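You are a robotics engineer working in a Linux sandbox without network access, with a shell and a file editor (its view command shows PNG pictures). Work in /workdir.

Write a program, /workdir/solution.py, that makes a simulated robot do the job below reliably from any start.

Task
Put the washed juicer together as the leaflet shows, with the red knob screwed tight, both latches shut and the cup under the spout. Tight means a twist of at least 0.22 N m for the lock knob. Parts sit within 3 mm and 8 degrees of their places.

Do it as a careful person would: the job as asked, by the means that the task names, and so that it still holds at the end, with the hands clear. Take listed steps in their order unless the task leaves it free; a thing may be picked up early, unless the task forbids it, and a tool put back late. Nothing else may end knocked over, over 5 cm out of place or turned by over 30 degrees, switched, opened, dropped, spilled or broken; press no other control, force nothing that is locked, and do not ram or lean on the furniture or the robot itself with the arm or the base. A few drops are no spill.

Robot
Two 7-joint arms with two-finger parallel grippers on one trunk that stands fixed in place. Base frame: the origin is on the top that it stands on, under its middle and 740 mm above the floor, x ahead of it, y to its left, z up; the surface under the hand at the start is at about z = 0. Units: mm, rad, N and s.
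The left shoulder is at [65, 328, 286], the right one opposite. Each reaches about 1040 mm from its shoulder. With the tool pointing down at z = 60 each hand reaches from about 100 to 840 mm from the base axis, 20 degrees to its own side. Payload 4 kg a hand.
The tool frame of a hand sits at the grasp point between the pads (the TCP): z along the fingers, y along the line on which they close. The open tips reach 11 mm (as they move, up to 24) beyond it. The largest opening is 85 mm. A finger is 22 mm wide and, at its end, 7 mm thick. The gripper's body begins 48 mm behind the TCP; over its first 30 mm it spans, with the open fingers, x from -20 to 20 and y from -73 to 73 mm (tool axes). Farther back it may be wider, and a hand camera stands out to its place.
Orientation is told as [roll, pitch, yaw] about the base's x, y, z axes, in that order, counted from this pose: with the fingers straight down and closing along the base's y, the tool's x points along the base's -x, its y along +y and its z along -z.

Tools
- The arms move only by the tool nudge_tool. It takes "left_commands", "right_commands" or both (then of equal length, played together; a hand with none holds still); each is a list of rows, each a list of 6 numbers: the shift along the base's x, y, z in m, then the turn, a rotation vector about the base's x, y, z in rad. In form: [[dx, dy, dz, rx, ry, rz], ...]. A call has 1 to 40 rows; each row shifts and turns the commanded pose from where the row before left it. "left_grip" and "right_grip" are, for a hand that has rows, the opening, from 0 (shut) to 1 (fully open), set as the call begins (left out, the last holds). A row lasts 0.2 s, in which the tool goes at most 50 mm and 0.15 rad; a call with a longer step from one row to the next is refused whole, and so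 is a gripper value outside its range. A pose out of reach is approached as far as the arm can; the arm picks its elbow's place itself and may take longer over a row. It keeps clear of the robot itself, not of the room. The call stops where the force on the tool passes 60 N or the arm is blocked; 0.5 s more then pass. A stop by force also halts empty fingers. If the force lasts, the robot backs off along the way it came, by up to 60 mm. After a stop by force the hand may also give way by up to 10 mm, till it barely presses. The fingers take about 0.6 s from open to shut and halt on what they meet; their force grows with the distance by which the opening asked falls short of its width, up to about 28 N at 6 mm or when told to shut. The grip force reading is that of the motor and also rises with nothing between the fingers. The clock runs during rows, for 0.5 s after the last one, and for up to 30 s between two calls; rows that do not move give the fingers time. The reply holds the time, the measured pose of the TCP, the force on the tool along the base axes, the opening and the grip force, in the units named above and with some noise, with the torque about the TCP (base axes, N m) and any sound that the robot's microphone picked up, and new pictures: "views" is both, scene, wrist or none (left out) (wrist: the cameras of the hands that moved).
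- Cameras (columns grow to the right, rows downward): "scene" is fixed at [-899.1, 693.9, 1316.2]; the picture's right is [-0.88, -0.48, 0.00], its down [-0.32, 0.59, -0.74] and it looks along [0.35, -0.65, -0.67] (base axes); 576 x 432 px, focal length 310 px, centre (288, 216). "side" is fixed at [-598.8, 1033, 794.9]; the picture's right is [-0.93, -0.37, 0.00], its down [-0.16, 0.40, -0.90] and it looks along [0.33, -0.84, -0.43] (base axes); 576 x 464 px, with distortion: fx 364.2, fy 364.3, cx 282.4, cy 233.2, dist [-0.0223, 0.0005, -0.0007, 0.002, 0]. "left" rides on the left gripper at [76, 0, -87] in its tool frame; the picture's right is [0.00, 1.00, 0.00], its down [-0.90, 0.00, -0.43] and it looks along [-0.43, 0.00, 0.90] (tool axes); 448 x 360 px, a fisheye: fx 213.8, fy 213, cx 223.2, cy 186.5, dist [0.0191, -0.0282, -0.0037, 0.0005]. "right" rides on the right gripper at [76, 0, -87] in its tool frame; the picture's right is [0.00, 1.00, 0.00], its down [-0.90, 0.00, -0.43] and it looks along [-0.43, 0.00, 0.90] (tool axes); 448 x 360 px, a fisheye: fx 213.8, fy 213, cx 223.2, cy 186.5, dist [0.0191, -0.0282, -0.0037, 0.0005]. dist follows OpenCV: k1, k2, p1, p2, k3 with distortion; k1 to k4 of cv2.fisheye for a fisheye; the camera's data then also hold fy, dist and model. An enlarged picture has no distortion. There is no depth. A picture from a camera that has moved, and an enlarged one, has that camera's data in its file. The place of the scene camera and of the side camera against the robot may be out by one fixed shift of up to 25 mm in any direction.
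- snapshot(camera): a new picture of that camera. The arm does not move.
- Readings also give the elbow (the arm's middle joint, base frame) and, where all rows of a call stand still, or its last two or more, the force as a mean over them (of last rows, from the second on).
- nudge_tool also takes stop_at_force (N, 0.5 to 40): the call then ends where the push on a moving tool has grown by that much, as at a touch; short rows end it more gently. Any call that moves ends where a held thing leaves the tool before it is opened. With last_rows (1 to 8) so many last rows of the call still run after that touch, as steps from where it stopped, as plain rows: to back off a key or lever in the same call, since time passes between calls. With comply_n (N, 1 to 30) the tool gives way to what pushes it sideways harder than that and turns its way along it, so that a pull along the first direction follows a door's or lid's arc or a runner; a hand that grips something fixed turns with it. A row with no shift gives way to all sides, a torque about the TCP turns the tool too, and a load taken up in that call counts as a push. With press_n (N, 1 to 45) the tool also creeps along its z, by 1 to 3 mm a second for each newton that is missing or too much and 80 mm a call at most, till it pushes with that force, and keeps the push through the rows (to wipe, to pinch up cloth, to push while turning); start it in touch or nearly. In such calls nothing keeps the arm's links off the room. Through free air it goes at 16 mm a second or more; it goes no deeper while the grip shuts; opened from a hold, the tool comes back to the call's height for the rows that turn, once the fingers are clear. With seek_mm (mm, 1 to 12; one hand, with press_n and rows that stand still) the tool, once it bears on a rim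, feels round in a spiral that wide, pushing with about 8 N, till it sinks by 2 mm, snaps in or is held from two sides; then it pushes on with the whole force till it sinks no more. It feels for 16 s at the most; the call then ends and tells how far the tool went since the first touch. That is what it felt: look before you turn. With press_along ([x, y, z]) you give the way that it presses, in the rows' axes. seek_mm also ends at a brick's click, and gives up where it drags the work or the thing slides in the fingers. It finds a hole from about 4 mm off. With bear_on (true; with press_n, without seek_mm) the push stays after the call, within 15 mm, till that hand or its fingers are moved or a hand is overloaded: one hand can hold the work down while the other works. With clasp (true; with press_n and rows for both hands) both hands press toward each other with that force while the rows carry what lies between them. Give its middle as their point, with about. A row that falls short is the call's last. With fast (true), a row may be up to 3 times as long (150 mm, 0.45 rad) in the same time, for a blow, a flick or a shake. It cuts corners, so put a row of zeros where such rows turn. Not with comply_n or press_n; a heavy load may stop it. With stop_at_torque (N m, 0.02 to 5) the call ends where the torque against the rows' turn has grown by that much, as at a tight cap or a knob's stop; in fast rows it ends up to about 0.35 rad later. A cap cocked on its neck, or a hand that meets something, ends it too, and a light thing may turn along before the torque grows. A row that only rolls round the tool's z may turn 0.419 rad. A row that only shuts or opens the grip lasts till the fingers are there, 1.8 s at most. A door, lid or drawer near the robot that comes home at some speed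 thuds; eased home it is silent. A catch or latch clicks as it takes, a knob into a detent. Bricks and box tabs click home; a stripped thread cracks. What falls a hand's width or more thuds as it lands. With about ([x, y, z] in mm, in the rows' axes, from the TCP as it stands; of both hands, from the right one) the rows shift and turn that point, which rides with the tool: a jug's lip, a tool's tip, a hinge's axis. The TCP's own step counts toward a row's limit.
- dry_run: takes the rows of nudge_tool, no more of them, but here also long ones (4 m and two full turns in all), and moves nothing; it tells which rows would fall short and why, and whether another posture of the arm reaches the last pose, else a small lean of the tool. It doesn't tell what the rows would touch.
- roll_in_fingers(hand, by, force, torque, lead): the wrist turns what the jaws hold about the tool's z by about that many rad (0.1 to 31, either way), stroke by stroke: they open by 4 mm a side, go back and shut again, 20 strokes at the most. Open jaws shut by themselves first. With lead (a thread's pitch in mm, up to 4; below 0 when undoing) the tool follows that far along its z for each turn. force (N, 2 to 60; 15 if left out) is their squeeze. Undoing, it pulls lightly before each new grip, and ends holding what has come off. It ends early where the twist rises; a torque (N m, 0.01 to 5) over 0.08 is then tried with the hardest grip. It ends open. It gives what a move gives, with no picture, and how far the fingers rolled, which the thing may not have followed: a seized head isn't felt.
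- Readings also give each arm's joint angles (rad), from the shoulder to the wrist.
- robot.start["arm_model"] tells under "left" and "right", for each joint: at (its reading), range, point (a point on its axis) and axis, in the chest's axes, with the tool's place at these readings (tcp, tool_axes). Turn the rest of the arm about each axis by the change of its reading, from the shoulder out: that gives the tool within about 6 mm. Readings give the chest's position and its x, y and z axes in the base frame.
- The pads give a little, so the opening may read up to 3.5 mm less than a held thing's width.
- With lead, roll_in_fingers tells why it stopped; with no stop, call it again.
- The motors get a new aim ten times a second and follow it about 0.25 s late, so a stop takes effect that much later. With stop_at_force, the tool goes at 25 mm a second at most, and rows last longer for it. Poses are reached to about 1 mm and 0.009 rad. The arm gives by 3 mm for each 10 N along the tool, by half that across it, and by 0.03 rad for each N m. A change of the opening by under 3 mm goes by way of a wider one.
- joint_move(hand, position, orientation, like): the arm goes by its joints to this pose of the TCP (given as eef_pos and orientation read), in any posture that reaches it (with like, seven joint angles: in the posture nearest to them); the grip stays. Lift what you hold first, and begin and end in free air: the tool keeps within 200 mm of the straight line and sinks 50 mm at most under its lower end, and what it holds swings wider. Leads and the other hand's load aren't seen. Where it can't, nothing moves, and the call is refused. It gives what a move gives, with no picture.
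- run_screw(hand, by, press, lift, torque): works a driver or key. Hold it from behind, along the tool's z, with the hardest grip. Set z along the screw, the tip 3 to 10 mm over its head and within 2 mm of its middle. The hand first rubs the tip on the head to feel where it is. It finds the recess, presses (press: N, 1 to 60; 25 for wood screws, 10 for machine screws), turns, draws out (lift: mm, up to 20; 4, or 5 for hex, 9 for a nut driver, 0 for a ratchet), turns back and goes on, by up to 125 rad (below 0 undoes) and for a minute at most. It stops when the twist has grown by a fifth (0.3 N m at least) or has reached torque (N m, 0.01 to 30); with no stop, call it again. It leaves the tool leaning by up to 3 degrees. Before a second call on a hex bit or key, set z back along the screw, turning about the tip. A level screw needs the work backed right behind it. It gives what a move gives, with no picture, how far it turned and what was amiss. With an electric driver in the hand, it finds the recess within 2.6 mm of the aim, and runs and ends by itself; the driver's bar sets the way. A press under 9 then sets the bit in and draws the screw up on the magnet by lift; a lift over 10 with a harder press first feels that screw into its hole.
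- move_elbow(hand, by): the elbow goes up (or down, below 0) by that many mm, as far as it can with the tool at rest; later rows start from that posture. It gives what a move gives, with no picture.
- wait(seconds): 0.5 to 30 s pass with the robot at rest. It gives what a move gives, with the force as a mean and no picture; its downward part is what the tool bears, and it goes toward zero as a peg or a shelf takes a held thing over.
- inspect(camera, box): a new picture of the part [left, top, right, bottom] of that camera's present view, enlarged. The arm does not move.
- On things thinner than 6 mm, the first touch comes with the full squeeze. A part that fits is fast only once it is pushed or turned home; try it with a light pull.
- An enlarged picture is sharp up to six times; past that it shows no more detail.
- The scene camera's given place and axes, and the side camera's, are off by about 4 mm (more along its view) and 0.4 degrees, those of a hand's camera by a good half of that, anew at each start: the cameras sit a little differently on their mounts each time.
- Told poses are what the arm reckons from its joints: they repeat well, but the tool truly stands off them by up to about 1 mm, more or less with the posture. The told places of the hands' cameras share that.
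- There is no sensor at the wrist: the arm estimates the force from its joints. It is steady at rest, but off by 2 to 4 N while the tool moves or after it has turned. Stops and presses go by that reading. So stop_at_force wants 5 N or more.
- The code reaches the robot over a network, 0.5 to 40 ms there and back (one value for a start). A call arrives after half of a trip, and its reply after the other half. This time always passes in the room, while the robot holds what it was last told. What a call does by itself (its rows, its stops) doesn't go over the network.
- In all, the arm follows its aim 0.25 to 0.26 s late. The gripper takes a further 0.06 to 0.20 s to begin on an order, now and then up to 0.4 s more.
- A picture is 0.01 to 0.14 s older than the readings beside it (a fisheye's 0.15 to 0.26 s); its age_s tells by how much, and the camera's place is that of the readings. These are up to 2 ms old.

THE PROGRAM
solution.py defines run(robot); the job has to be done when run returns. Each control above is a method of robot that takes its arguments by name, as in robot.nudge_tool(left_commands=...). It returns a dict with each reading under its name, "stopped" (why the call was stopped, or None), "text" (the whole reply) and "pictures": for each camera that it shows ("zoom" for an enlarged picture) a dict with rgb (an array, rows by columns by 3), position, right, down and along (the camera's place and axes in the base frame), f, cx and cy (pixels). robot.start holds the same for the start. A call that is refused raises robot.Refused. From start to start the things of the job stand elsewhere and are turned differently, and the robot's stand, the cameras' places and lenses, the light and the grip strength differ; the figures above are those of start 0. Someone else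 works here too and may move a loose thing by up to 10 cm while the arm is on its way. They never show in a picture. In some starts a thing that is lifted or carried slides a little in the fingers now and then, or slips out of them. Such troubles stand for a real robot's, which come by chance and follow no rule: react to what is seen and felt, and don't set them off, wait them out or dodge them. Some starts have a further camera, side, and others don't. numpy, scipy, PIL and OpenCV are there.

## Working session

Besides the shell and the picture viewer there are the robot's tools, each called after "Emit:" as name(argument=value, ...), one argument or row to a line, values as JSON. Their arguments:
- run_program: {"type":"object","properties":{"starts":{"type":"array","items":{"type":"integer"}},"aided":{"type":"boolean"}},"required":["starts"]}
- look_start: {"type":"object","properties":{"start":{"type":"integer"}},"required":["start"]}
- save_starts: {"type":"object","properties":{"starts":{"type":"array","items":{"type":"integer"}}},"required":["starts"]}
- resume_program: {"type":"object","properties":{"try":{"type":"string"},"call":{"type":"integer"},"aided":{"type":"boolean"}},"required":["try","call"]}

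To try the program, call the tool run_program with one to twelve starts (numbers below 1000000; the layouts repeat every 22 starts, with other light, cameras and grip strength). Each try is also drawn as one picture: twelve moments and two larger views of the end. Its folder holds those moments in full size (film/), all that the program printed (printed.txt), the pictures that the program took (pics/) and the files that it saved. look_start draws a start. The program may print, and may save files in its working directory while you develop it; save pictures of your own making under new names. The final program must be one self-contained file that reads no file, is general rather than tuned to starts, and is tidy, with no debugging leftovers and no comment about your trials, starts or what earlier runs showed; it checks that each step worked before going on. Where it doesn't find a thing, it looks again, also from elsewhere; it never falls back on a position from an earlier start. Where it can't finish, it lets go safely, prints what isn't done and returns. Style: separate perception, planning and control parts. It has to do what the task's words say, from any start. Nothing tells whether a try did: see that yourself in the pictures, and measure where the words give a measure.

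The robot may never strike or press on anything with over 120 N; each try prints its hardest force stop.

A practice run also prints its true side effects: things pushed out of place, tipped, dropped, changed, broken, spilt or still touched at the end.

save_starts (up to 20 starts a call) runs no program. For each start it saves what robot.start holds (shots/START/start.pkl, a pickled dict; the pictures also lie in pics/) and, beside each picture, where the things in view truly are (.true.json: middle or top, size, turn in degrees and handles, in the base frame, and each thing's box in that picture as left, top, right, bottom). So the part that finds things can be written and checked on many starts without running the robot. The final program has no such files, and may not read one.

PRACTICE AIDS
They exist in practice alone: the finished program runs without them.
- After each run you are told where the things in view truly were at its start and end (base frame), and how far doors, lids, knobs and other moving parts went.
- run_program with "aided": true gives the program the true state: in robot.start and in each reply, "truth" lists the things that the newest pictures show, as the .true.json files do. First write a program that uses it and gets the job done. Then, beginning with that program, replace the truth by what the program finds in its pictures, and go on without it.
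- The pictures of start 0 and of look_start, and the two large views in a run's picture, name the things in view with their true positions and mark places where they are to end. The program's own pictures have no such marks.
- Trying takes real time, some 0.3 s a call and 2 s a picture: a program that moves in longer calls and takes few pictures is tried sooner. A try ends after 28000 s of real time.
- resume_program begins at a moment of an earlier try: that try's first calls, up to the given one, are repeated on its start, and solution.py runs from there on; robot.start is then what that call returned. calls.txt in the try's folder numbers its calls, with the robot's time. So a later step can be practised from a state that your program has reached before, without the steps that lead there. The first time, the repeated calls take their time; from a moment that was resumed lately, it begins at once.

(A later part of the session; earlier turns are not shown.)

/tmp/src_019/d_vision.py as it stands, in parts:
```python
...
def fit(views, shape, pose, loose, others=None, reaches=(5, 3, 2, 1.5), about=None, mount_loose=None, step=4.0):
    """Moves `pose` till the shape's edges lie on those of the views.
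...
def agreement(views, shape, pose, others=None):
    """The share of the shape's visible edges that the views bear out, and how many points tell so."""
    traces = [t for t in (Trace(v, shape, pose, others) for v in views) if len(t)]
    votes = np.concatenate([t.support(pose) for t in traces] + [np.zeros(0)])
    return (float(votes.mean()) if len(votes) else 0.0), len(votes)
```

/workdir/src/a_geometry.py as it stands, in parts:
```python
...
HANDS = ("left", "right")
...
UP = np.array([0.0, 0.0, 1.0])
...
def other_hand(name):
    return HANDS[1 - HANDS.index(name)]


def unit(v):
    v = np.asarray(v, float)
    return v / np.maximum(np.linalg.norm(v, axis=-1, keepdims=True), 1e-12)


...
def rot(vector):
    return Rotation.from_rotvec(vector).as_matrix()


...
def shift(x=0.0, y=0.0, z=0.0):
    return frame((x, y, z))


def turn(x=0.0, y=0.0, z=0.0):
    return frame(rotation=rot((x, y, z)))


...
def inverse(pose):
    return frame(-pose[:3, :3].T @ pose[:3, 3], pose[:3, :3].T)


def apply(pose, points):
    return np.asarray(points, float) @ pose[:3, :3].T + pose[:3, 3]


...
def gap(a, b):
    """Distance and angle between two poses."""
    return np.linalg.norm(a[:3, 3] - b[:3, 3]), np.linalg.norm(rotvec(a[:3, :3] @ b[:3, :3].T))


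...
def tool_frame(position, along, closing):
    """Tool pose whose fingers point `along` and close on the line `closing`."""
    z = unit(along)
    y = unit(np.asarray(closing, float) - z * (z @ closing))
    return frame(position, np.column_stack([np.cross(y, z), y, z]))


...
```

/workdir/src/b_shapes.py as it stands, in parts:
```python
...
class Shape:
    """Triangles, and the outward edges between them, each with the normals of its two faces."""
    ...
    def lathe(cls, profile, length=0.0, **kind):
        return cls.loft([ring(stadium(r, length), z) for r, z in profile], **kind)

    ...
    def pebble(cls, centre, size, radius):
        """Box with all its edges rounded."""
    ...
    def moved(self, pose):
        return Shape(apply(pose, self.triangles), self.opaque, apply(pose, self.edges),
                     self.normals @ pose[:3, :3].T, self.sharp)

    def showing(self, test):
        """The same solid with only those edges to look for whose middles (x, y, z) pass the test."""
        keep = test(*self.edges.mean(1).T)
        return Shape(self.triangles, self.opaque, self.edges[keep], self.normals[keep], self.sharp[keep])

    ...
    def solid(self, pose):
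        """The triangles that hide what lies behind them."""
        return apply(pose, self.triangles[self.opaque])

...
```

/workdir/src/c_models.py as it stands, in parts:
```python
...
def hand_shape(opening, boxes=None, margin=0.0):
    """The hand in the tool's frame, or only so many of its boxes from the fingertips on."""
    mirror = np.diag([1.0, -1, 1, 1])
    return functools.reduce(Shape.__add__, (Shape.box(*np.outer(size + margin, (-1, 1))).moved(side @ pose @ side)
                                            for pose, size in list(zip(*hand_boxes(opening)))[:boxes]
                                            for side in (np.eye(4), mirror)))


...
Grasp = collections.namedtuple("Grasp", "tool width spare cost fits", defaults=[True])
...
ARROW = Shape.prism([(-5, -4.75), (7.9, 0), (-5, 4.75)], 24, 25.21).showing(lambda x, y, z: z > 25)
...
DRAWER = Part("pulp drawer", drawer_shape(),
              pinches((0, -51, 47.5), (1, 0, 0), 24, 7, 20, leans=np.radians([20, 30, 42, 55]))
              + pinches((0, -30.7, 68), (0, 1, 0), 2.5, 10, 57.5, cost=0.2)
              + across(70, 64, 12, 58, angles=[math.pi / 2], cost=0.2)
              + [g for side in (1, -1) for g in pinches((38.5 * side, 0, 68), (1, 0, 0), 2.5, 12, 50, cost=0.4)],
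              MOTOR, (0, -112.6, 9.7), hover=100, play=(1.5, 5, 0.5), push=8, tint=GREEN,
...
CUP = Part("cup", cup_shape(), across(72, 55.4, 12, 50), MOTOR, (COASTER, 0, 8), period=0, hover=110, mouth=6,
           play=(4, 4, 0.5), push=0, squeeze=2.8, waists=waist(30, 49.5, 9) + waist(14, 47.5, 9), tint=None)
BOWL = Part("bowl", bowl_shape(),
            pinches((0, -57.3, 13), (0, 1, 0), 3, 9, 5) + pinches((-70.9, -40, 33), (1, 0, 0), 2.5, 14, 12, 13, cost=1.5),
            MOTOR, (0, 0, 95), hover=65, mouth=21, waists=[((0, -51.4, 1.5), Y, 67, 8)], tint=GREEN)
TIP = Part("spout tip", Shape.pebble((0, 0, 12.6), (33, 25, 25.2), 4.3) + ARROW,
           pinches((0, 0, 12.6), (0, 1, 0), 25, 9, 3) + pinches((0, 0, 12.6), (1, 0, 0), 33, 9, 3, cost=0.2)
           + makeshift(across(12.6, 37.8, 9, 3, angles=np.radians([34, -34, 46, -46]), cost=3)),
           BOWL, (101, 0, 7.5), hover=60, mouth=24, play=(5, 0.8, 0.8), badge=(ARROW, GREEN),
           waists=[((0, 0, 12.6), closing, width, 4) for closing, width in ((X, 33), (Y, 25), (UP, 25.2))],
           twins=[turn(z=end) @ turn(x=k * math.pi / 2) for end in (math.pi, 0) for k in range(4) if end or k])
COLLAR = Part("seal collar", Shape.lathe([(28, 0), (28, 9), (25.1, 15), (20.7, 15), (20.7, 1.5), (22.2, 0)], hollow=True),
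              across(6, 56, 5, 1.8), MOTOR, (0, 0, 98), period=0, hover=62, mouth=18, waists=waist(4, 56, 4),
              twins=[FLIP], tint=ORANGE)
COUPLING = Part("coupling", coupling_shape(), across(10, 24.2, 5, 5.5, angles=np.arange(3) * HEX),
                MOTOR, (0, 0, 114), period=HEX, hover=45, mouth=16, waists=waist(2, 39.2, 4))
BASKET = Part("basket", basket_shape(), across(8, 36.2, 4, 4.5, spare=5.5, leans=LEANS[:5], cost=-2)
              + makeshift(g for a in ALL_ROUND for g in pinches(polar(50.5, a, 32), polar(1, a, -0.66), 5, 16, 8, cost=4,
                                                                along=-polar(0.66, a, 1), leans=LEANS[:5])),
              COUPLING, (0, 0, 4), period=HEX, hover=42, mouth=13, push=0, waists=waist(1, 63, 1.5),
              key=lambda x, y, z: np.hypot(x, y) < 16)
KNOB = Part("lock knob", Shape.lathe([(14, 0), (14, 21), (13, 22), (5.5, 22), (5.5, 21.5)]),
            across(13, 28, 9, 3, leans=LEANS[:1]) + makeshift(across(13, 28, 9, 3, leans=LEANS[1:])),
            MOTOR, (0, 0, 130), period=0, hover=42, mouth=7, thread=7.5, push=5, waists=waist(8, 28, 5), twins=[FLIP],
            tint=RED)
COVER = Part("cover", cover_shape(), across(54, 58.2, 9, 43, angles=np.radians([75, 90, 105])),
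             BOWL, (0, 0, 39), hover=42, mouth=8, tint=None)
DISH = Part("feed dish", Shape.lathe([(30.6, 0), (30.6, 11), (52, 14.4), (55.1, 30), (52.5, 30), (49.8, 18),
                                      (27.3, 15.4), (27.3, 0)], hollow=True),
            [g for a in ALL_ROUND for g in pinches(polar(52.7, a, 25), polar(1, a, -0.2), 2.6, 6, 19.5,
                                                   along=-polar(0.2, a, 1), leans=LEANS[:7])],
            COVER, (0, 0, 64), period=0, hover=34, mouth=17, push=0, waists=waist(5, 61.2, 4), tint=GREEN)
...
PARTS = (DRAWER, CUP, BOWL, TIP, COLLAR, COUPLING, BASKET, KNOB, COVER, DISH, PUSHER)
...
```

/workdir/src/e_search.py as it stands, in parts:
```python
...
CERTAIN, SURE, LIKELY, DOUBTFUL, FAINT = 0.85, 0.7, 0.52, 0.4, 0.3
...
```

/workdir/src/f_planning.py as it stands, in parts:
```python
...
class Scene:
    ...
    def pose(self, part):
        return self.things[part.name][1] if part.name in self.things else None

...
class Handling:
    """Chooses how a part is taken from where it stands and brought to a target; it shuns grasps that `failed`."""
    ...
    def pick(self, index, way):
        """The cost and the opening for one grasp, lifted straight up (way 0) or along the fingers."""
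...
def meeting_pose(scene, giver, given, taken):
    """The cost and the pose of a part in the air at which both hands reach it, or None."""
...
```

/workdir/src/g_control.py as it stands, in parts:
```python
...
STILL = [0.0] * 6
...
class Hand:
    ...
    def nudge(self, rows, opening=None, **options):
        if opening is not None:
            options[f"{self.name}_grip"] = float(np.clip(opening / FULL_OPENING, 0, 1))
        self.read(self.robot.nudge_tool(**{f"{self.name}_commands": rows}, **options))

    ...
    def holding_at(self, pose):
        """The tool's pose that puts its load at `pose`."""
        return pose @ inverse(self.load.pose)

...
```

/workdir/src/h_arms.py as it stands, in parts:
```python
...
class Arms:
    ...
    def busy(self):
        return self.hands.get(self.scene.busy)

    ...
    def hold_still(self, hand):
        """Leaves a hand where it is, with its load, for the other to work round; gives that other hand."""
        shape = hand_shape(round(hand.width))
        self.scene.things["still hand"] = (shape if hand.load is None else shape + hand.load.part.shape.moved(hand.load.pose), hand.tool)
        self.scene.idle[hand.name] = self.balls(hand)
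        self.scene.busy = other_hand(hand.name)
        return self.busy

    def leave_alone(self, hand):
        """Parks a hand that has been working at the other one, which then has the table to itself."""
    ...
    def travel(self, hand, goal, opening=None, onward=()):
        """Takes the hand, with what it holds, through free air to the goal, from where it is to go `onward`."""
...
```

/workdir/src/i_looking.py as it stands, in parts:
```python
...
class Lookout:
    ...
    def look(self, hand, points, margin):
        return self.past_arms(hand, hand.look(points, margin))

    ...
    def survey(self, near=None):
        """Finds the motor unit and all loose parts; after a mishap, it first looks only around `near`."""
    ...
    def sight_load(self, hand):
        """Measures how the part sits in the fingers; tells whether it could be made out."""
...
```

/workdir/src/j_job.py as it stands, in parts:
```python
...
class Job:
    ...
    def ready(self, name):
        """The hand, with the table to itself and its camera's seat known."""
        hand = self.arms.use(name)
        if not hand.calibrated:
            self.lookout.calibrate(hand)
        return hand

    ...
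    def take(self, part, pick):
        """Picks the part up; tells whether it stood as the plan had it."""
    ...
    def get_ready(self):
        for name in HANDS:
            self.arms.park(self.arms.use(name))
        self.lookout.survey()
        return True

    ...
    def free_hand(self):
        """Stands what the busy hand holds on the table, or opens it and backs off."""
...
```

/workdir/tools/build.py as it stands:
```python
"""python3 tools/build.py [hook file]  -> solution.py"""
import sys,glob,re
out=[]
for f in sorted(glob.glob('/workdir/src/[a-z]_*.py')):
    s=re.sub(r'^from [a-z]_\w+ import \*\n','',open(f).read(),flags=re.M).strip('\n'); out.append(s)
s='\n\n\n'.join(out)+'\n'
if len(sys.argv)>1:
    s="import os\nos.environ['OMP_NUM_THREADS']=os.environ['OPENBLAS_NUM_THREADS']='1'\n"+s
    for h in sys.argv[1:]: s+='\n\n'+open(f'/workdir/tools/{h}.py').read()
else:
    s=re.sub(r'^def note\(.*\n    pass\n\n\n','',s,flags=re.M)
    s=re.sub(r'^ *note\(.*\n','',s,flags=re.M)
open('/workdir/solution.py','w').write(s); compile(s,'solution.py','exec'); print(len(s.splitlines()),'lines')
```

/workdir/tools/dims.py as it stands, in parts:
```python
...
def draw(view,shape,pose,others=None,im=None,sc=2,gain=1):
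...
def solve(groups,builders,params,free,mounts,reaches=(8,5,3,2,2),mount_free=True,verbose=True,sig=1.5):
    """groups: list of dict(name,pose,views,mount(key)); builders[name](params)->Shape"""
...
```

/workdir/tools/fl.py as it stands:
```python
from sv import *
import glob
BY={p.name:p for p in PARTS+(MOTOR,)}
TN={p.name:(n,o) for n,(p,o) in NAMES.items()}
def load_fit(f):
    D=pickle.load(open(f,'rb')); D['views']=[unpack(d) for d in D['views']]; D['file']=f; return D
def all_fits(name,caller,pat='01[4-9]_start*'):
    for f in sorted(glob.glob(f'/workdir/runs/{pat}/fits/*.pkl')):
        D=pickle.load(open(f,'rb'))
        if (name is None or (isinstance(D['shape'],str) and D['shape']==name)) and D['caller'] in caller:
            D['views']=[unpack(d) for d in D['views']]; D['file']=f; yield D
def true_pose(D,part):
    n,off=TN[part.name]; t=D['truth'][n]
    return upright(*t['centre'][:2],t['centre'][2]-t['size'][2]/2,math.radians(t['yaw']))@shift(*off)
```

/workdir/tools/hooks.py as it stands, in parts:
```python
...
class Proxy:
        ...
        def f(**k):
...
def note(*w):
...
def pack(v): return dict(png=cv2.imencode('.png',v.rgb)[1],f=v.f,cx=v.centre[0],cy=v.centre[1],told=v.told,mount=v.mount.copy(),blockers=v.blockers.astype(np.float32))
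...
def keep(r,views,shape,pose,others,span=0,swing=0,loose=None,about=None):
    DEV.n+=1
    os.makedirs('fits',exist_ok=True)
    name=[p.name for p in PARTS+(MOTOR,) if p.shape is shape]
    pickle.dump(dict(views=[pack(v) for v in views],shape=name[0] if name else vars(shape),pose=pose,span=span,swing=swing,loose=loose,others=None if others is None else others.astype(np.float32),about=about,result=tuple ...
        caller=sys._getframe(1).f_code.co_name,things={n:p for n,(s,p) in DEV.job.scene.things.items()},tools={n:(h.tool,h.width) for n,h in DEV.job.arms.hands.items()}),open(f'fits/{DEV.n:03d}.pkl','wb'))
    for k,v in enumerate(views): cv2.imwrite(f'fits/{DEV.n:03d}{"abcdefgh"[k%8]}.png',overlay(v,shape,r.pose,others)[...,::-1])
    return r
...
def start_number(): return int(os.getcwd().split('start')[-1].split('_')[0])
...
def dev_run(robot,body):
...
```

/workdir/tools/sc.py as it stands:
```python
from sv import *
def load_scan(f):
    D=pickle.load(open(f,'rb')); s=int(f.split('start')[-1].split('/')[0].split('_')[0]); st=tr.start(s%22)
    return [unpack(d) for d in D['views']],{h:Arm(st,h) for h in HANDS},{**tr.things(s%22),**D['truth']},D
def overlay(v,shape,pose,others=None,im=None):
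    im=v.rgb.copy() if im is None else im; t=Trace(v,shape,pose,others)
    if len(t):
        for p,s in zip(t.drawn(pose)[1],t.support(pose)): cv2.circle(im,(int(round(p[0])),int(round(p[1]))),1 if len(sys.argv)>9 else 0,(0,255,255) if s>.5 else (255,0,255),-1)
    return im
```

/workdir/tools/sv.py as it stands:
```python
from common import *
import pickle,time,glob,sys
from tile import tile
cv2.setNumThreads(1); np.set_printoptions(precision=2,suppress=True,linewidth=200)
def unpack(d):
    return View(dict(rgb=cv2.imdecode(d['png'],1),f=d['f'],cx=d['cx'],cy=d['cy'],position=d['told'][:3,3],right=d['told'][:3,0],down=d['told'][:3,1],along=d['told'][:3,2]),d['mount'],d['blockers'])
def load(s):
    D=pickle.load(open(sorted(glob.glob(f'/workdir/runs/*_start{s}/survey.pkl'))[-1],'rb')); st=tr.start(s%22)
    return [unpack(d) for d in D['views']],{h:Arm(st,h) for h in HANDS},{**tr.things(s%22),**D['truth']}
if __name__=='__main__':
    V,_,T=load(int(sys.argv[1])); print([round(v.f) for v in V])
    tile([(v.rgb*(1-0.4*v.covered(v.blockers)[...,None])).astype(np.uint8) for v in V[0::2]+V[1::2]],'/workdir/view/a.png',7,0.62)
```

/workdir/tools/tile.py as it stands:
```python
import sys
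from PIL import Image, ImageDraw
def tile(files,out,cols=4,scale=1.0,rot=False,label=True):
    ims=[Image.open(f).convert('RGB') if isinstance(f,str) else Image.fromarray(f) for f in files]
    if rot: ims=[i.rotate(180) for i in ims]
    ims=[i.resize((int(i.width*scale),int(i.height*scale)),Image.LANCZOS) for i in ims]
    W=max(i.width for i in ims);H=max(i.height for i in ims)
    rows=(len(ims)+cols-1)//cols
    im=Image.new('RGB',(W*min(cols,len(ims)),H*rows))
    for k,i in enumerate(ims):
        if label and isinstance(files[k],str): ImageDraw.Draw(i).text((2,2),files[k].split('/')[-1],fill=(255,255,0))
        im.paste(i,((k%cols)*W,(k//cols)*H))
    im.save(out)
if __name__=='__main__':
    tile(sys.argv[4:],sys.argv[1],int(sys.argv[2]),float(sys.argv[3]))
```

View /workdir/view/a.png

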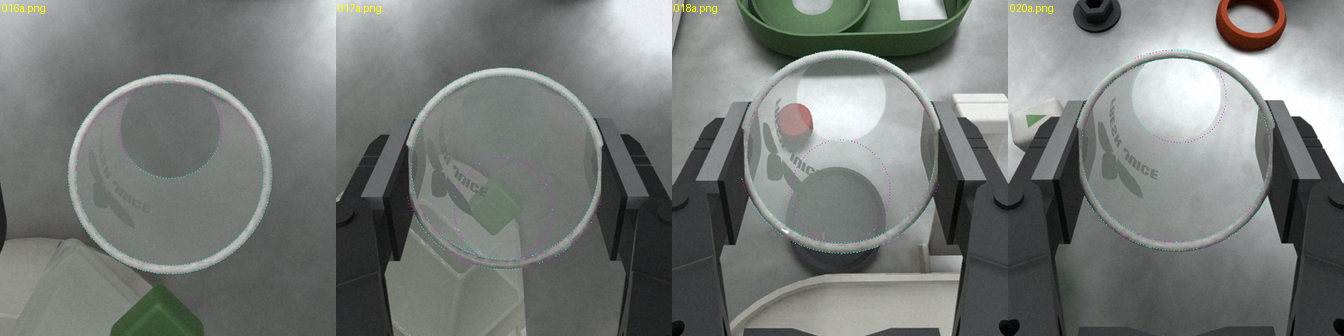

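```bash
cd /workdir; cat > /tmp/e3.py <<'E'
import sys; sys.path.insert(0,'/workdir/tools'); from ed import sub
sub('e','''            best = again if again.score > best.score + 0.03 else best
    return best


def locate_seated''','''            best = again if again.score > best.score + 0.03 + 0.3 * gap(again.pose, best.pose)[1] else best
    return best


def locate_seated''')
sub('e','''where it may have slid, swung or twisted."""''','''where it may have slid, swung or twisted; a wide swing needs good evidence."""''')
sub('i','elif found.score < DOUBTFUL and found.points','elif found.score < FAINT and found.points')
E
python3 /tmp/e3.py; cat > tools/x5.py <<'E'
def undersides(job):
    sc,lo,arms=job.scene,job.lookout,job.arms
    job.get_ready(); out=[]
    for n in HANDS: job.ready(n)
    parts={0:[KNOB,COLLAR,CUP],1:[COUPLING,TIP,DRAWER],2:[BASKET,DISH],3:[COVER,BOWL]}[start_number()%4]
    for part in parts:
        try:
            picks=[p for c,p in Handling(sc,part,sc.pose(part)).picks(10)]; pick=sorted(picks,key=lambda p:not p.grasp.fits)[0]
            if not job.take(part,pick): note('skip',part); continue
            giver=arms.busy; looker=arms.hands[other_hand(giver.name)]
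            for el in (0.15,0.9,1.5):
                best=None
                for az in (0,math.pi):
                    side=rot(UP*az)@unit(pick.grasp.tool[:3,0]*(1,1,0)); d=-UP*math.cos(el)+side*math.sin(el)
                    for roll in np.arange(4)*math.pi/2:
                        cam=tool_frame(part.middle+d*(150+1.3*part.radius),-d,np.cross(side,UP))@turn(z=roll)@turn(x=-0.25)
                        g=Grasp(cam@inverse(looker.camera),85,0,0); f=meeting_pose(sc,giver.name,pick.grasp,g)
                        if f is not None and (best is None or f[0]<best[0]): best=(*f,g)
                if best is None: note('noview',part,el); continue
                arms.travel(giver,giver.holding_at(best[1])); lo.sight_load(giver); pose=giver.tool@giver.load.pose
                arms.hold_still(giver)
                try:
                    arms.travel(looker,pose@best[2].tool,85); looker.nudge([STILL]*2)
                    v=looker.look(apply(pose,part.box),5); v.blockers=np.concatenate([v.blockers,hand_shape(round(giver.width),8,.8).solid(giver.tool)])
                    out.append((part.name,pack(v),pose)); pickle.dump(out,open('under.pkl','wb'))
                finally: arms.leave_alone(looker)
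            job.free_hand()
        except Mishap as m:
            note('MISHAP',m)
            try: job.free_hand(); lo.survey(arms.busy.tool[:3,3])
            except (Mishap,Lost) as m: note('MISHAP',m)
def run(robot): dev_run(robot,undersides)
E
python3 tools/build.py hooks x5
```

```text
2594 lines
```

Emit:
run_program(
  starts=[0,1,2,7],
  aided=true,
)

```text
start 0: the program ran to its end; ended at 498 s after 216 calls; force stops 0; side effects: none; picture: runs/024_start0/film.png
truly, at the start (base frame, mm): juicer motor unit middle [361.0, -184.0, 72.0], turned -89.0 degrees; pulp drawer middle [42.0, -518.0, 39.0], turned 139.0 degrees; juice bowl middle [404.0, -469.0, 23.0], turned -166.0 degrees; seal collar middle [138.0, 223.0, 8.0], turned -45.0 degrees; drive coupling middle [207.0, -19.0, 8.0], turned 67.0 degrees; mesh basket middle [594.0, -23.0, 19.0], turned 125.0 degrees; juicer cover middle [479.0, 240.0, 40.0], turned -73.0 degrees; feed dish middle [334.0, 30.0, 15.0], turned -94.0 degrees; food pusher middle [274.0, 183.0, 43.0], turned -34.0 degrees; spout tip middle [122.0, 119.0, 13.0], turned -122.0 degrees; tasting cup middle [174.0, -304.0, 40.0], turned -82.0 degrees; lock knob middle [509.0, -174.0, 11.0], turned -86.0 degrees; left lid latch middle [328.0, -40.0, 106.0], turned to 30.0 degrees (shut 0.0, open 30.0); right lid latch middle [331.0, -273.0, 106.0], turned to 30.0 degrees (shut 0.0, open 30.0); crank middle [250.0, 394.0, 13.0], turned -90.0 degrees; cane trough middle [395.0, 450.0, 12.0], turned -90.0 degrees
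truly, at the end (base frame, mm): juicer motor unit middle [361.0, -184.0, 72.0], turned -89.0 degrees; pulp drawer middle [42.0, -518.0, 39.0], turned 139.0 degrees; juice bowl middle [404.0, -469.0, 23.0], turned -166.0 degrees; seal collar middle [451.0, -15.0, 8.0], turned -45.0 degrees; drive coupling middle [207.0, -19.0, 8.0], turned 67.0 degrees; mesh basket middle [594.0, -23.0, 19.0], turned 125.0 degrees; juicer cover middle [479.0, 240.0, 40.0], turned -73.0 degrees; feed dish middle [334.0, 30.0, 15.0], turned -94.0 degrees; food pusher middle [274.0, 183.0, 43.0], turned -34.0 degrees; spout tip middle [122.0, 119.0, 13.0], turned -122.0 degrees; tasting cup middle [421.0, 104.0, 40.0], turned -66.0 degrees; lock knob middle [480.0, 62.0, 11.0], turned -13.0 degrees; left lid latch middle [328.0, -40.0, 106.0], turned to 30.0 degrees (shut 0.0, open 30.0); crank middle [250.0, 394.0, 13.0], turned -90.0 degrees; cane trough middle [395.0, 450.0, 12.0], turned -90.0 degrees; cane trough middle [500.0, 450.0, 12.0], turned -90.0 degrees
truly, parts that move: left lid latch turns from 0 (shut) to 30 (open) degrees: 30 at the start, 30 to 30 on the way, 30 at the end; right lid latch turns from 0 (shut) to 30 (open) degrees: 30 at the start, 30 to 30 on the way, 30 at the end
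clock 498 real 785 cpu 64 mem 290

start 1: the program ran to its end; ended at 440 s after 201 calls; force stops 0; side effects: none; picture: runs/024_start1/film.png
truly, at the start (base frame, mm): juicer motor unit middle [357.0, -219.0, 72.0], turned 91.0 degrees; pulp drawer middle [-34.0, -448.0, 39.0], turned 18.0 degrees; juice bowl middle [362.0, -471.0, 23.0], turned -94.0 degrees; seal collar middle [183.0, 50.0, 8.0], turned -134.0 degrees; drive coupling middle [144.0, -153.0, 8.0], turned -87.0 degrees; mesh basket middle [516.0, -22.0, 19.0], turned 100.0 degrees; juicer cover middle [387.0, 194.0, 40.0], turned -91.0 degrees; feed dish middle [312.0, 34.0, 15.0], turned -97.0 degrees; food pusher middle [50.0, 214.0, 43.0], turned 162.0 degrees; spout tip middle [172.0, -44.0, 13.0], turned -26.0 degrees; tasting cup middle [156.0, -435.0, 40.0], turned -41.0 degrees; lock knob middle [79.0, -516.0, 11.0], turned 24.0 degrees; right lid latch middle [387.0, -130.0, 106.0], turned to 30.0 degrees (shut 0.0, open 30.0); left lid latch middle [391.0, -363.0, 106.0], turned to 30.0 degrees (shut 0.0, open 30.0); juicer leaflet middle [597.0, -400.0, 133.0], turned -90.0 degrees
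truly, at the end (base frame, mm): juicer motor unit middle [357.0, -219.0, 72.0], turned 91.0 degrees; pulp drawer middle [198.0, 166.0, 39.0], turned 74.0 degrees; juice bowl middle [362.0, -471.0, 23.0], turned -94.0 degrees; seal collar middle [183.0, 50.0, 8.0], turned -134.0 degrees; drive coupling middle [406.0, -30.0, 8.0], turned 45.0 degrees; mesh basket middle [516.0, -22.0, 19.0], turned 100.0 degrees; juicer cover middle [387.0, 194.0, 40.0], turned -91.0 degrees; feed dish middle [312.0, 34.0, 15.0], turned -97.0 degrees; food pusher middle [50.0, 214.0, 43.0], turned 162.0 degrees; spout tip middle [226.0, -45.0, 13.0], turned -105.0 degrees; tasting cup middle [156.0, -435.0, 40.0], turned -41.0 degrees; lock knob middle [79.0, -516.0, 11.0], turned 24.0 degrees; crank middle [199.0, 344.0, 13.0], turned -90.0 degrees; cane trough middle [345.0, 400.0, 12.0], turned -90.0 degrees; right lid latch middle [387.0, -130.0, 106.0], turned to 30.0 degrees (shut 0.0, open 30.0); thumb nut middle [145.0, 435.0, 8.0], turned -90.0 degrees
truly, parts that move: right lid latch turns from 0 (shut) to 30 (open) degrees: 30 at the start, 30 to 30 on the way, 30 at the end; left lid latch turns from 0 (shut) to 30 (open) degrees: 30 at the start, 30 to 30 on the way, 30 at the end
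clock 440 real 719 cpu 58 mem 291

start 2: the program ran to its end; ended at 340 s after 152 calls; force stops 0; side effects: none; picture: runs/024_start2/film.png
truly, at the start (base frame, mm): juicer motor unit middle [365.0, -289.0, 72.0], turned -90.0 degrees; pulp drawer middle [164.0, -444.0, 39.0], turned -2.0 degrees; juice bowl middle [384.0, -592.0, 23.0], turned -88.0 degrees; seal collar middle [129.0, -2.0, 8.0], turned -176.0 degrees; drive coupling middle [185.0, -115.0, 8.0], turned 37.0 degrees; mesh basket middle [565.0, -118.0, 19.0], turned 10.0 degrees; juicer cover middle [438.0, 118.0, 40.0], turned -93.0 degrees; feed dish middle [394.0, -58.0, 15.0], turned -85.0 degrees; food pusher middle [128.0, 225.0, 43.0], turned -155.0 degrees; spout tip middle [285.0, -88.0, 13.0], turned 139.0 degrees; tasting cup middle [196.0, -303.0, 40.0], turned 74.0 degrees; lock knob middle [434.0, -439.0, 11.0], turned 63.0 degrees; right lid latch middle [334.0, -378.0, 106.0], turned to 30.0 degrees (shut 0.0, open 30.0); left lid latch middle [334.0, -144.0, 106.0], turned to 30.0 degrees (shut 0.0, open 30.0); cane trough middle [500.0, 350.0, 12.0], turned -90.0 degrees; cane trough middle [395.0, 350.0, 12.0], turned -90.0 degrees
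truly, at the end (base frame, mm): juicer motor unit middle [365.0, -289.0, 72.0], turned -90.0 degrees; pulp drawer middle [164.0, -444.0, 39.0], turned -2.0 degrees; juice bowl middle [384.0, -592.0, 23.0], turned -88.0 degrees; seal collar middle [129.0, -2.0, 8.0], turned -176.0 degrees; drive coupling middle [185.0, -115.0, 8.0], turned 37.0 degrees; mesh basket middle [571.0, -59.0, 19.0], turned -60.0 degrees; juicer cover middle [438.0, 118.0, 40.0], turned -93.0 degrees; feed dish middle [421.0, -60.0, 15.0], turned -82.0 degrees; food pusher middle [128.0, 225.0, 43.0], turned -155.0 degrees; spout tip middle [285.0, -88.0, 13.0], turned 139.0 degrees; tasting cup middle [196.0, -303.0, 40.0], turned 74.0 degrees; lock knob middle [434.0, -439.0, 11.0], turned 63.0 degrees; left lid latch middle [334.0, -144.0, 106.0], turned to 30.0 degrees (shut 0.0, open 30.0); right lid latch middle [334.0, -378.0, 106.0], turned to 30.0 degrees (shut 0.0, open 30.0); thumb nut middle [195.0, 553.0, 8.0], turned -90.0 degrees; thumb nut middle [195.0, 497.0, 8.0], turned -90.0 degrees
truly, parts that move: right lid latch turns from 0 (shut) to 30 (open) degrees: 30 at the start, 30 to 30 on the way, 30 at the end; left lid latch turns from 0 (shut) to 30 (open) degrees: 30 at the start, 30 to 30 on the way, 30 at the end
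clock 340 real 528 cpu 49 mem 292

start 7: the program ran to its end; ended at 344 s after 156 calls; force stops 0; side effects: none; picture: runs/024_start7/film.png
truly, at the start (base frame, mm): juicer motor unit middle [413.0, -193.0, 72.0], turned 177.0 degrees; pulp drawer middle [115.0, -500.0, 39.0], turned 166.0 degrees; juice bowl middle [395.0, -519.0, 23.0], turned 125.0 degrees; seal collar middle [219.0, 168.0, 8.0], turned -109.0 degrees; drive coupling middle [115.0, -17.0, 8.0], turned -28.0 degrees; mesh basket middle [572.0, 11.0, 19.0], turned -81.0 degrees; juicer cover middle [503.0, 218.0, 40.0], turned -97.0 degrees; feed dish middle [329.0, 25.0, 15.0], turned -26.0 degrees; food pusher middle [314.0, 187.0, 43.0], turned -174.0 degrees; spout tip middle [195.0, -99.0, 13.0], turned 171.0 degrees; tasting cup middle [223.0, -282.0, 40.0], turned -133.0 degrees; lock knob middle [146.0, -350.0, 11.0], turned 156.0 degrees; left lid latch middle [559.0, -170.0, 106.0], turned to 30.0 degrees (shut 0.0, open 30.0); right lid latch middle [326.0, -156.0, 106.0], turned to 30.0 degrees (shut 0.0, open 30.0); juicer leaflet middle [649.0, -382.0, 133.0], turned -90.0 degrees
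truly, at the end (base frame, mm): juicer motor unit middle [413.0, -193.0, 72.0], turned 177.0 degrees; pulp drawer middle [115.0, -500.0, 39.0], turned 166.0 degrees; juice bowl middle [376.0, -495.0, 23.0], turned 120.0 degrees; seal collar middle [219.0, 168.0, 8.0], turned -109.0 degrees; drive coupling middle [115.0, -17.0, 8.0], turned -28.0 degrees; mesh basket middle [572.0, 11.0, 19.0], turned -81.0 degrees; juicer cover middle [481.0, 180.0, 40.0], turned -150.0 degrees; feed dish middle [329.0, 25.0, 15.0], turned -26.0 degrees; food pusher middle [314.0, 187.0, 43.0], turned -174.0 degrees; spout tip middle [195.0, -99.0, 13.0], turned 171.0 degrees; tasting cup middle [223.0, -282.0, 40.0], turned -133.0 degrees; lock knob middle [146.0, -350.0, 11.0], turned 156.0 degrees; juicer leaflet middle [649.0, -382.0, 133.0], turned -90.0 degrees; right lid latch middle [326.0, -156.0, 106.0], turned to 30.0 degrees (shut 0.0, open 30.0); left lid latch middle [559.0, -170.0, 106.0], turned to 30.0 degrees (shut 0.0, open 30.0); thumb nut middle [195.0, 653.0, 8.0], turned -90.0 degrees
truly, parts that move: left lid latch turns from 0 (shut) to 30 (open) degrees: 30 at the start, 30 to 30 on the way, 30 at the end; right lid latch turns from 0 (shut) to 30 (open) degrees: 30 at the start, 30 to 30 on the way, 30 at the end
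clock 344 real 571 cpu 59 mem 292
```

```bash
cd /workdir/tools; export OMP_NUM_THREADS=1 OPENBLAS_NUM_THREADS=1; grep -h -E "MISHAP|noview|skip|NO WAY" ../runs/024_*/log.txt | cut -c1-160; cat > t4.py <<'E'
from sc import *
from dims import draw
BY={p.name:p for p in PARTS}; ims=[]; keep=[]
for f in sorted(glob.glob('/workdir/runs/024_*/under.pkl')):
    for name,d,pose in pickle.load(open(f,'rb')):
        v=unpack(d); p=BY[name]
        q=fit([v],p.shape,pose,(3,3,3,.03,.03,.03),reaches=(20,14,9,5,3,2))
        print(len(keep),name,'%.2f'%agreement([v],p.shape,q)[0],end=' | '); keep.append((name,d,q))
        if len(sys.argv)<2 or name.split()[-1] in sys.argv[1]: ims.append(draw(v,p.shape,q,sc=1,gain=1.3))
pickle.dump(keep,open('/tmp/under_all.pkl','wb'))
tile(ims,'/workdir/view/a.png',3,.9)
E
timeout 500 python3 t4.py knob,collar,coupling
```

```text
0 lock knob 0.60 | 1 lock knob 0.77 | 2 lock knob 0.79 | 3 seal collar 0.85 | 4 seal collar 0.89 | 5 seal collar 0.81 | 6 cup 0.55 | 7 cup 0.59 | 8 cup 0.58 | 9 coupling 0.72 | 10 coupling 0.93 | 11 coupling 0.93 | 12 spout tip 0.85 | 13 spout tip 0.70 | 14 spout tip 0.35 | 15 pulp drawer 0.56 | 16 pulp drawer 0.54 | 17 pulp drawer 0.57 | 18 basket 0.91 | 19 basket 0.75 | 20 basket 0.80 | 21 feed dish 0.96 | 22 feed dish 0.77 | 23 feed dish 0.88 | 24 cover 0.71 | 25 cover 0.58 | 26 cover 0.64 | 27 bowl 0.84 | 28 bowl 0.86 | 29 bowl 0.86 | 
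```

View /workdir/view/a.png

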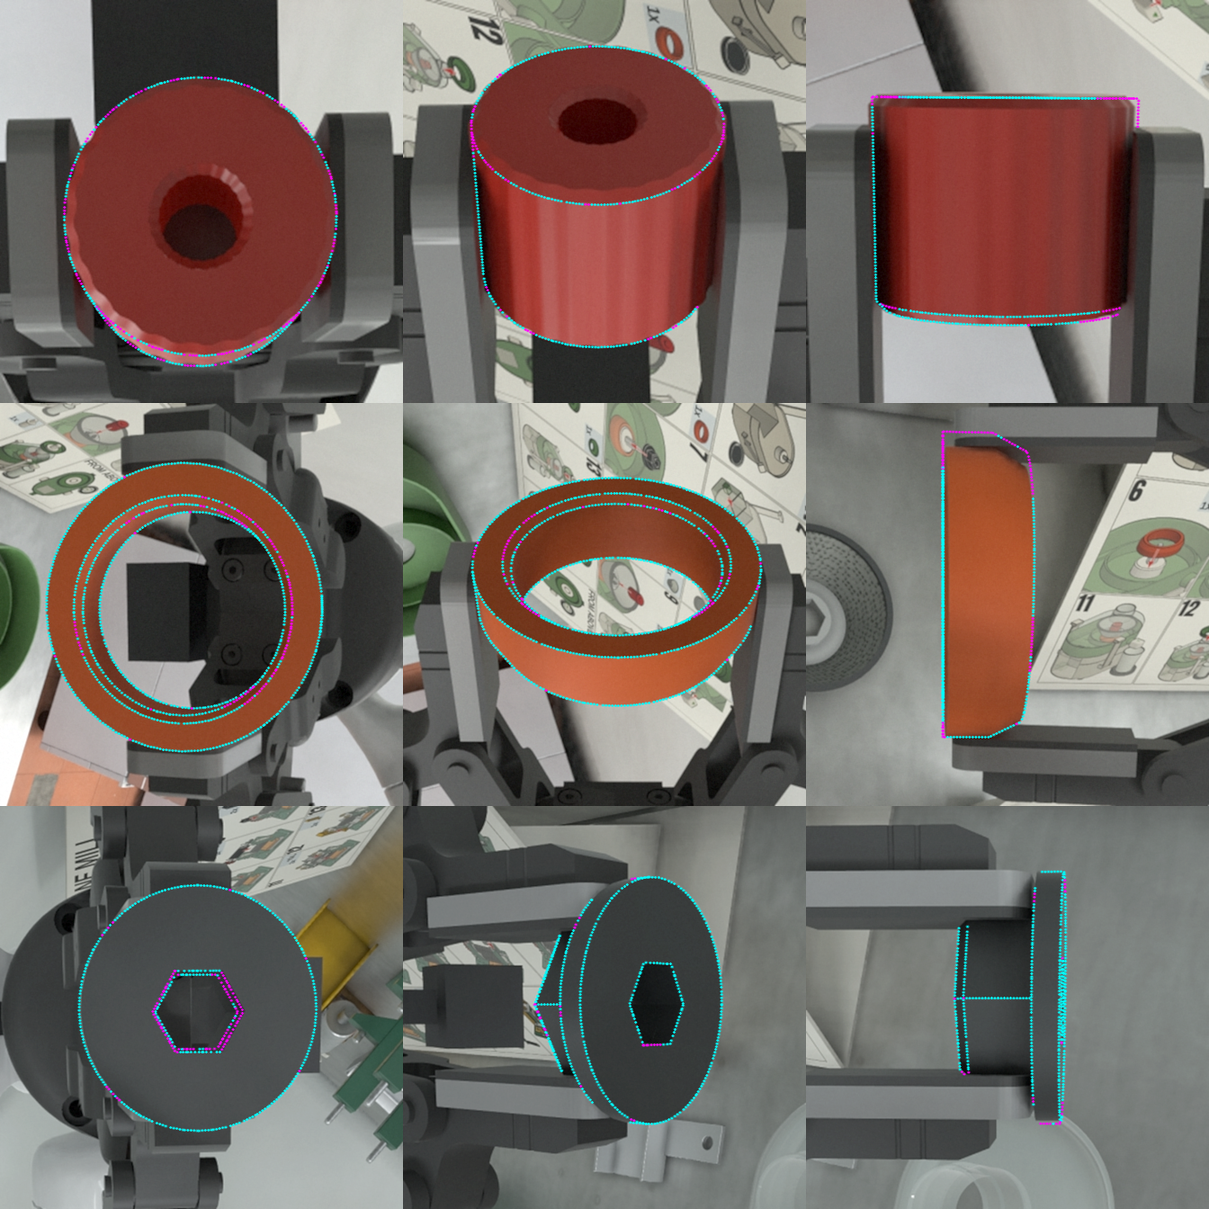

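```bash
cd /workdir/tools; export OMP_NUM_THREADS=1 OPENBLAS_NUM_THREADS=1; cat > t2.py <<'E'
from fl import *
ims=[]
for D in all_fits('lock knob',('locate_held','locate'),'023_start[67][0-7]'):
    if D['caller']=='locate_held' or D['span']==6: ims.append((255*(D['views'][0].rgb/255.)**.8).astype(np.uint8))
tile(ims[:36:3],'/workdir/view/b.png',4,.7)
E
python3 t2.py; timeout 500 python3 t4.py tip,cup,drawer > /dev/null
```

```text
(no output)
```

View /workdir/view/b.png

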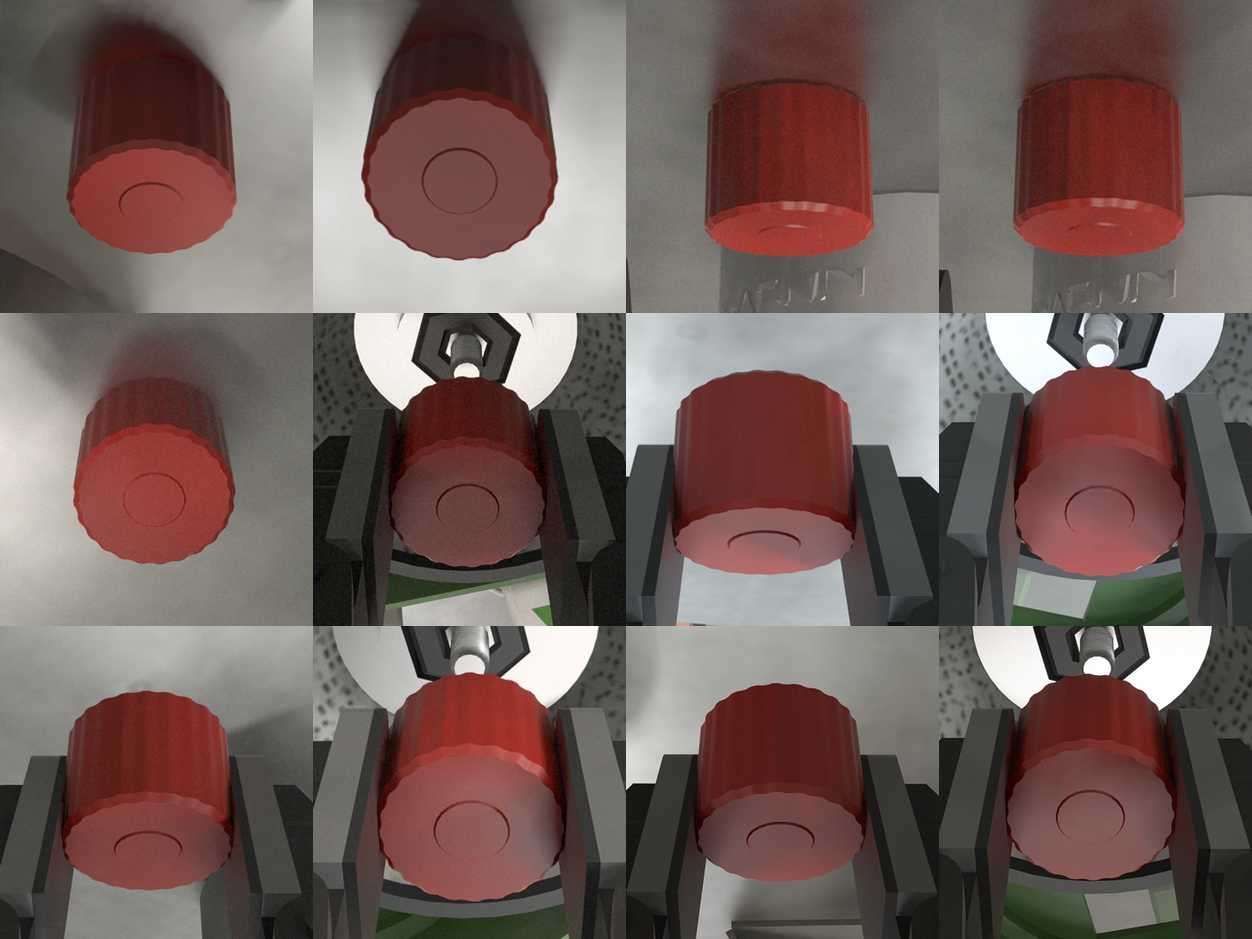

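View /workdir/view/a.png

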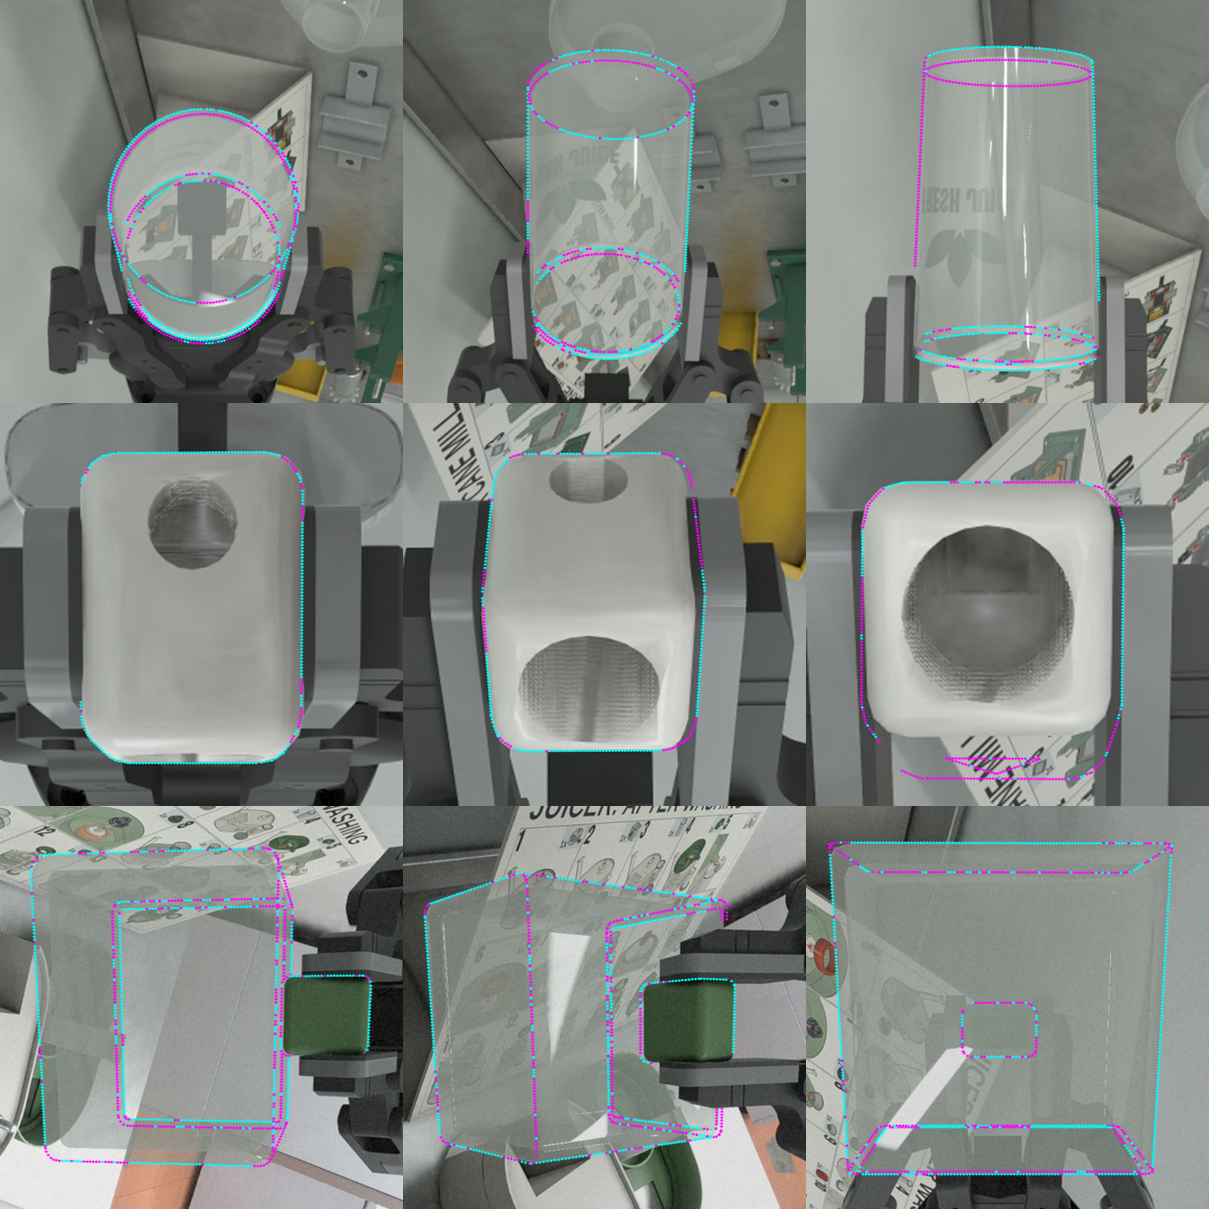

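```bash
cd /workdir/tools; export OMP_NUM_THREADS=1 OPENBLAS_NUM_THREADS=1; cat > d11.py <<'E'
from dims import *
from fl import *
U=pickle.load(open('/tmp/under_all.pkl','rb')); L=[3,3,3,.03,.03,.03]
def O(p): return type('O',(),{k[2:]:v for k,v in p.items()})
def disc(r): return Shape.lathe([(r,-0.01),(r,1)]).showing(lambda x,y,z:z<0)
def tip(p):
    g=O(p)
    return Shape.pebble((0,0,12.6),(33,25,25.2),4.3)+ARROW+disc(g.ro).moved(shift(g.xo))+disc(g.rb).moved(shift(-16.5,0,g.zb)@turn(y=math.pi/2))
def knob(p):
    g=O(p)
    return Shape.lathe([(g.rh,g.zh),(g.rh,g.zc),(g.rc,0),(g.r0,0),(g.R,g.z0),(g.R,g.z1),(g.r1,22),(g.rr,22),(g.rr,21.5)])
ims=[]
for mk,P,ids,extra in ((tip,dict(ro=5,xo=9.5,rb=8.4,zb=12.6),(12,13,14),None),(knob,dict(rh=4.2,zh=16,zc=1,rc=5.3,r0=13,R=13.9,z0=1,z1=21,r1=13,rr=5.3),(0,1,2),'lock knob')):
    P={'p.'+k:float(v) for k,v in P.items()}; gs=[]; M={}
    for i in ids:
        v=unpack(U[i][1]); M[i]=v.mount.copy(); q=U[i][2]
        if i==14: q=q@shift(0,0,-1.5)
        gs.append(dict(name='p',pose=q,views=[v],mount=i,sp=L))
    if extra:
        for k,D in enumerate([D for D in all_fits(extra,('locate_held',),'023_start7[0-7]')][::3][:6]):
            M[100+k]=D['views'][0].mount.copy(); gs.append(dict(name='p',pose=D['result'][0],views=D['views'],mount=100+k,sp=L))
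    solve(gs,{'p':mk},P,[k for k in P if k!='p.R'],M,reaches=(25,18,14,10,8,5,3,2,2),mount_free=False)
    print('agree',[round(agreement(g['views'],mk(P),g['pose'])[0],2) for g in gs])
    ims+=[draw(v,mk(P),g['pose'],sc=1,gain=1.2) for g in gs for v in g['views']][:5]
tile(ims,'/workdir/view/a.png',4,.72)
E
timeout 500 python3 d11.py | cut -c1-300 | grep -E "^(p\.|agree)"
```

```text
p.ro 4.89(0.03); p.xo 7.86(0.04); p.rb 8.33(0.02); p.zb 13.72(0.05)
agree [0.76, 0.72, 0.56]
p.rh 4.27(0.02); p.zh 16.00(1.50); p.zc 1.00(0.05); p.rc 5.30(0.02); p.r0 12.86(0.02); p.z0 0.97(0.02); p.z1 20.99(0.02); p.r1 12.91(0.02); p.rr 5.07(0.02)
agree [0.68, 0.78, 0.82, 0.86, 0.8, 0.77, 0.81, 0.83, 0.82]
```

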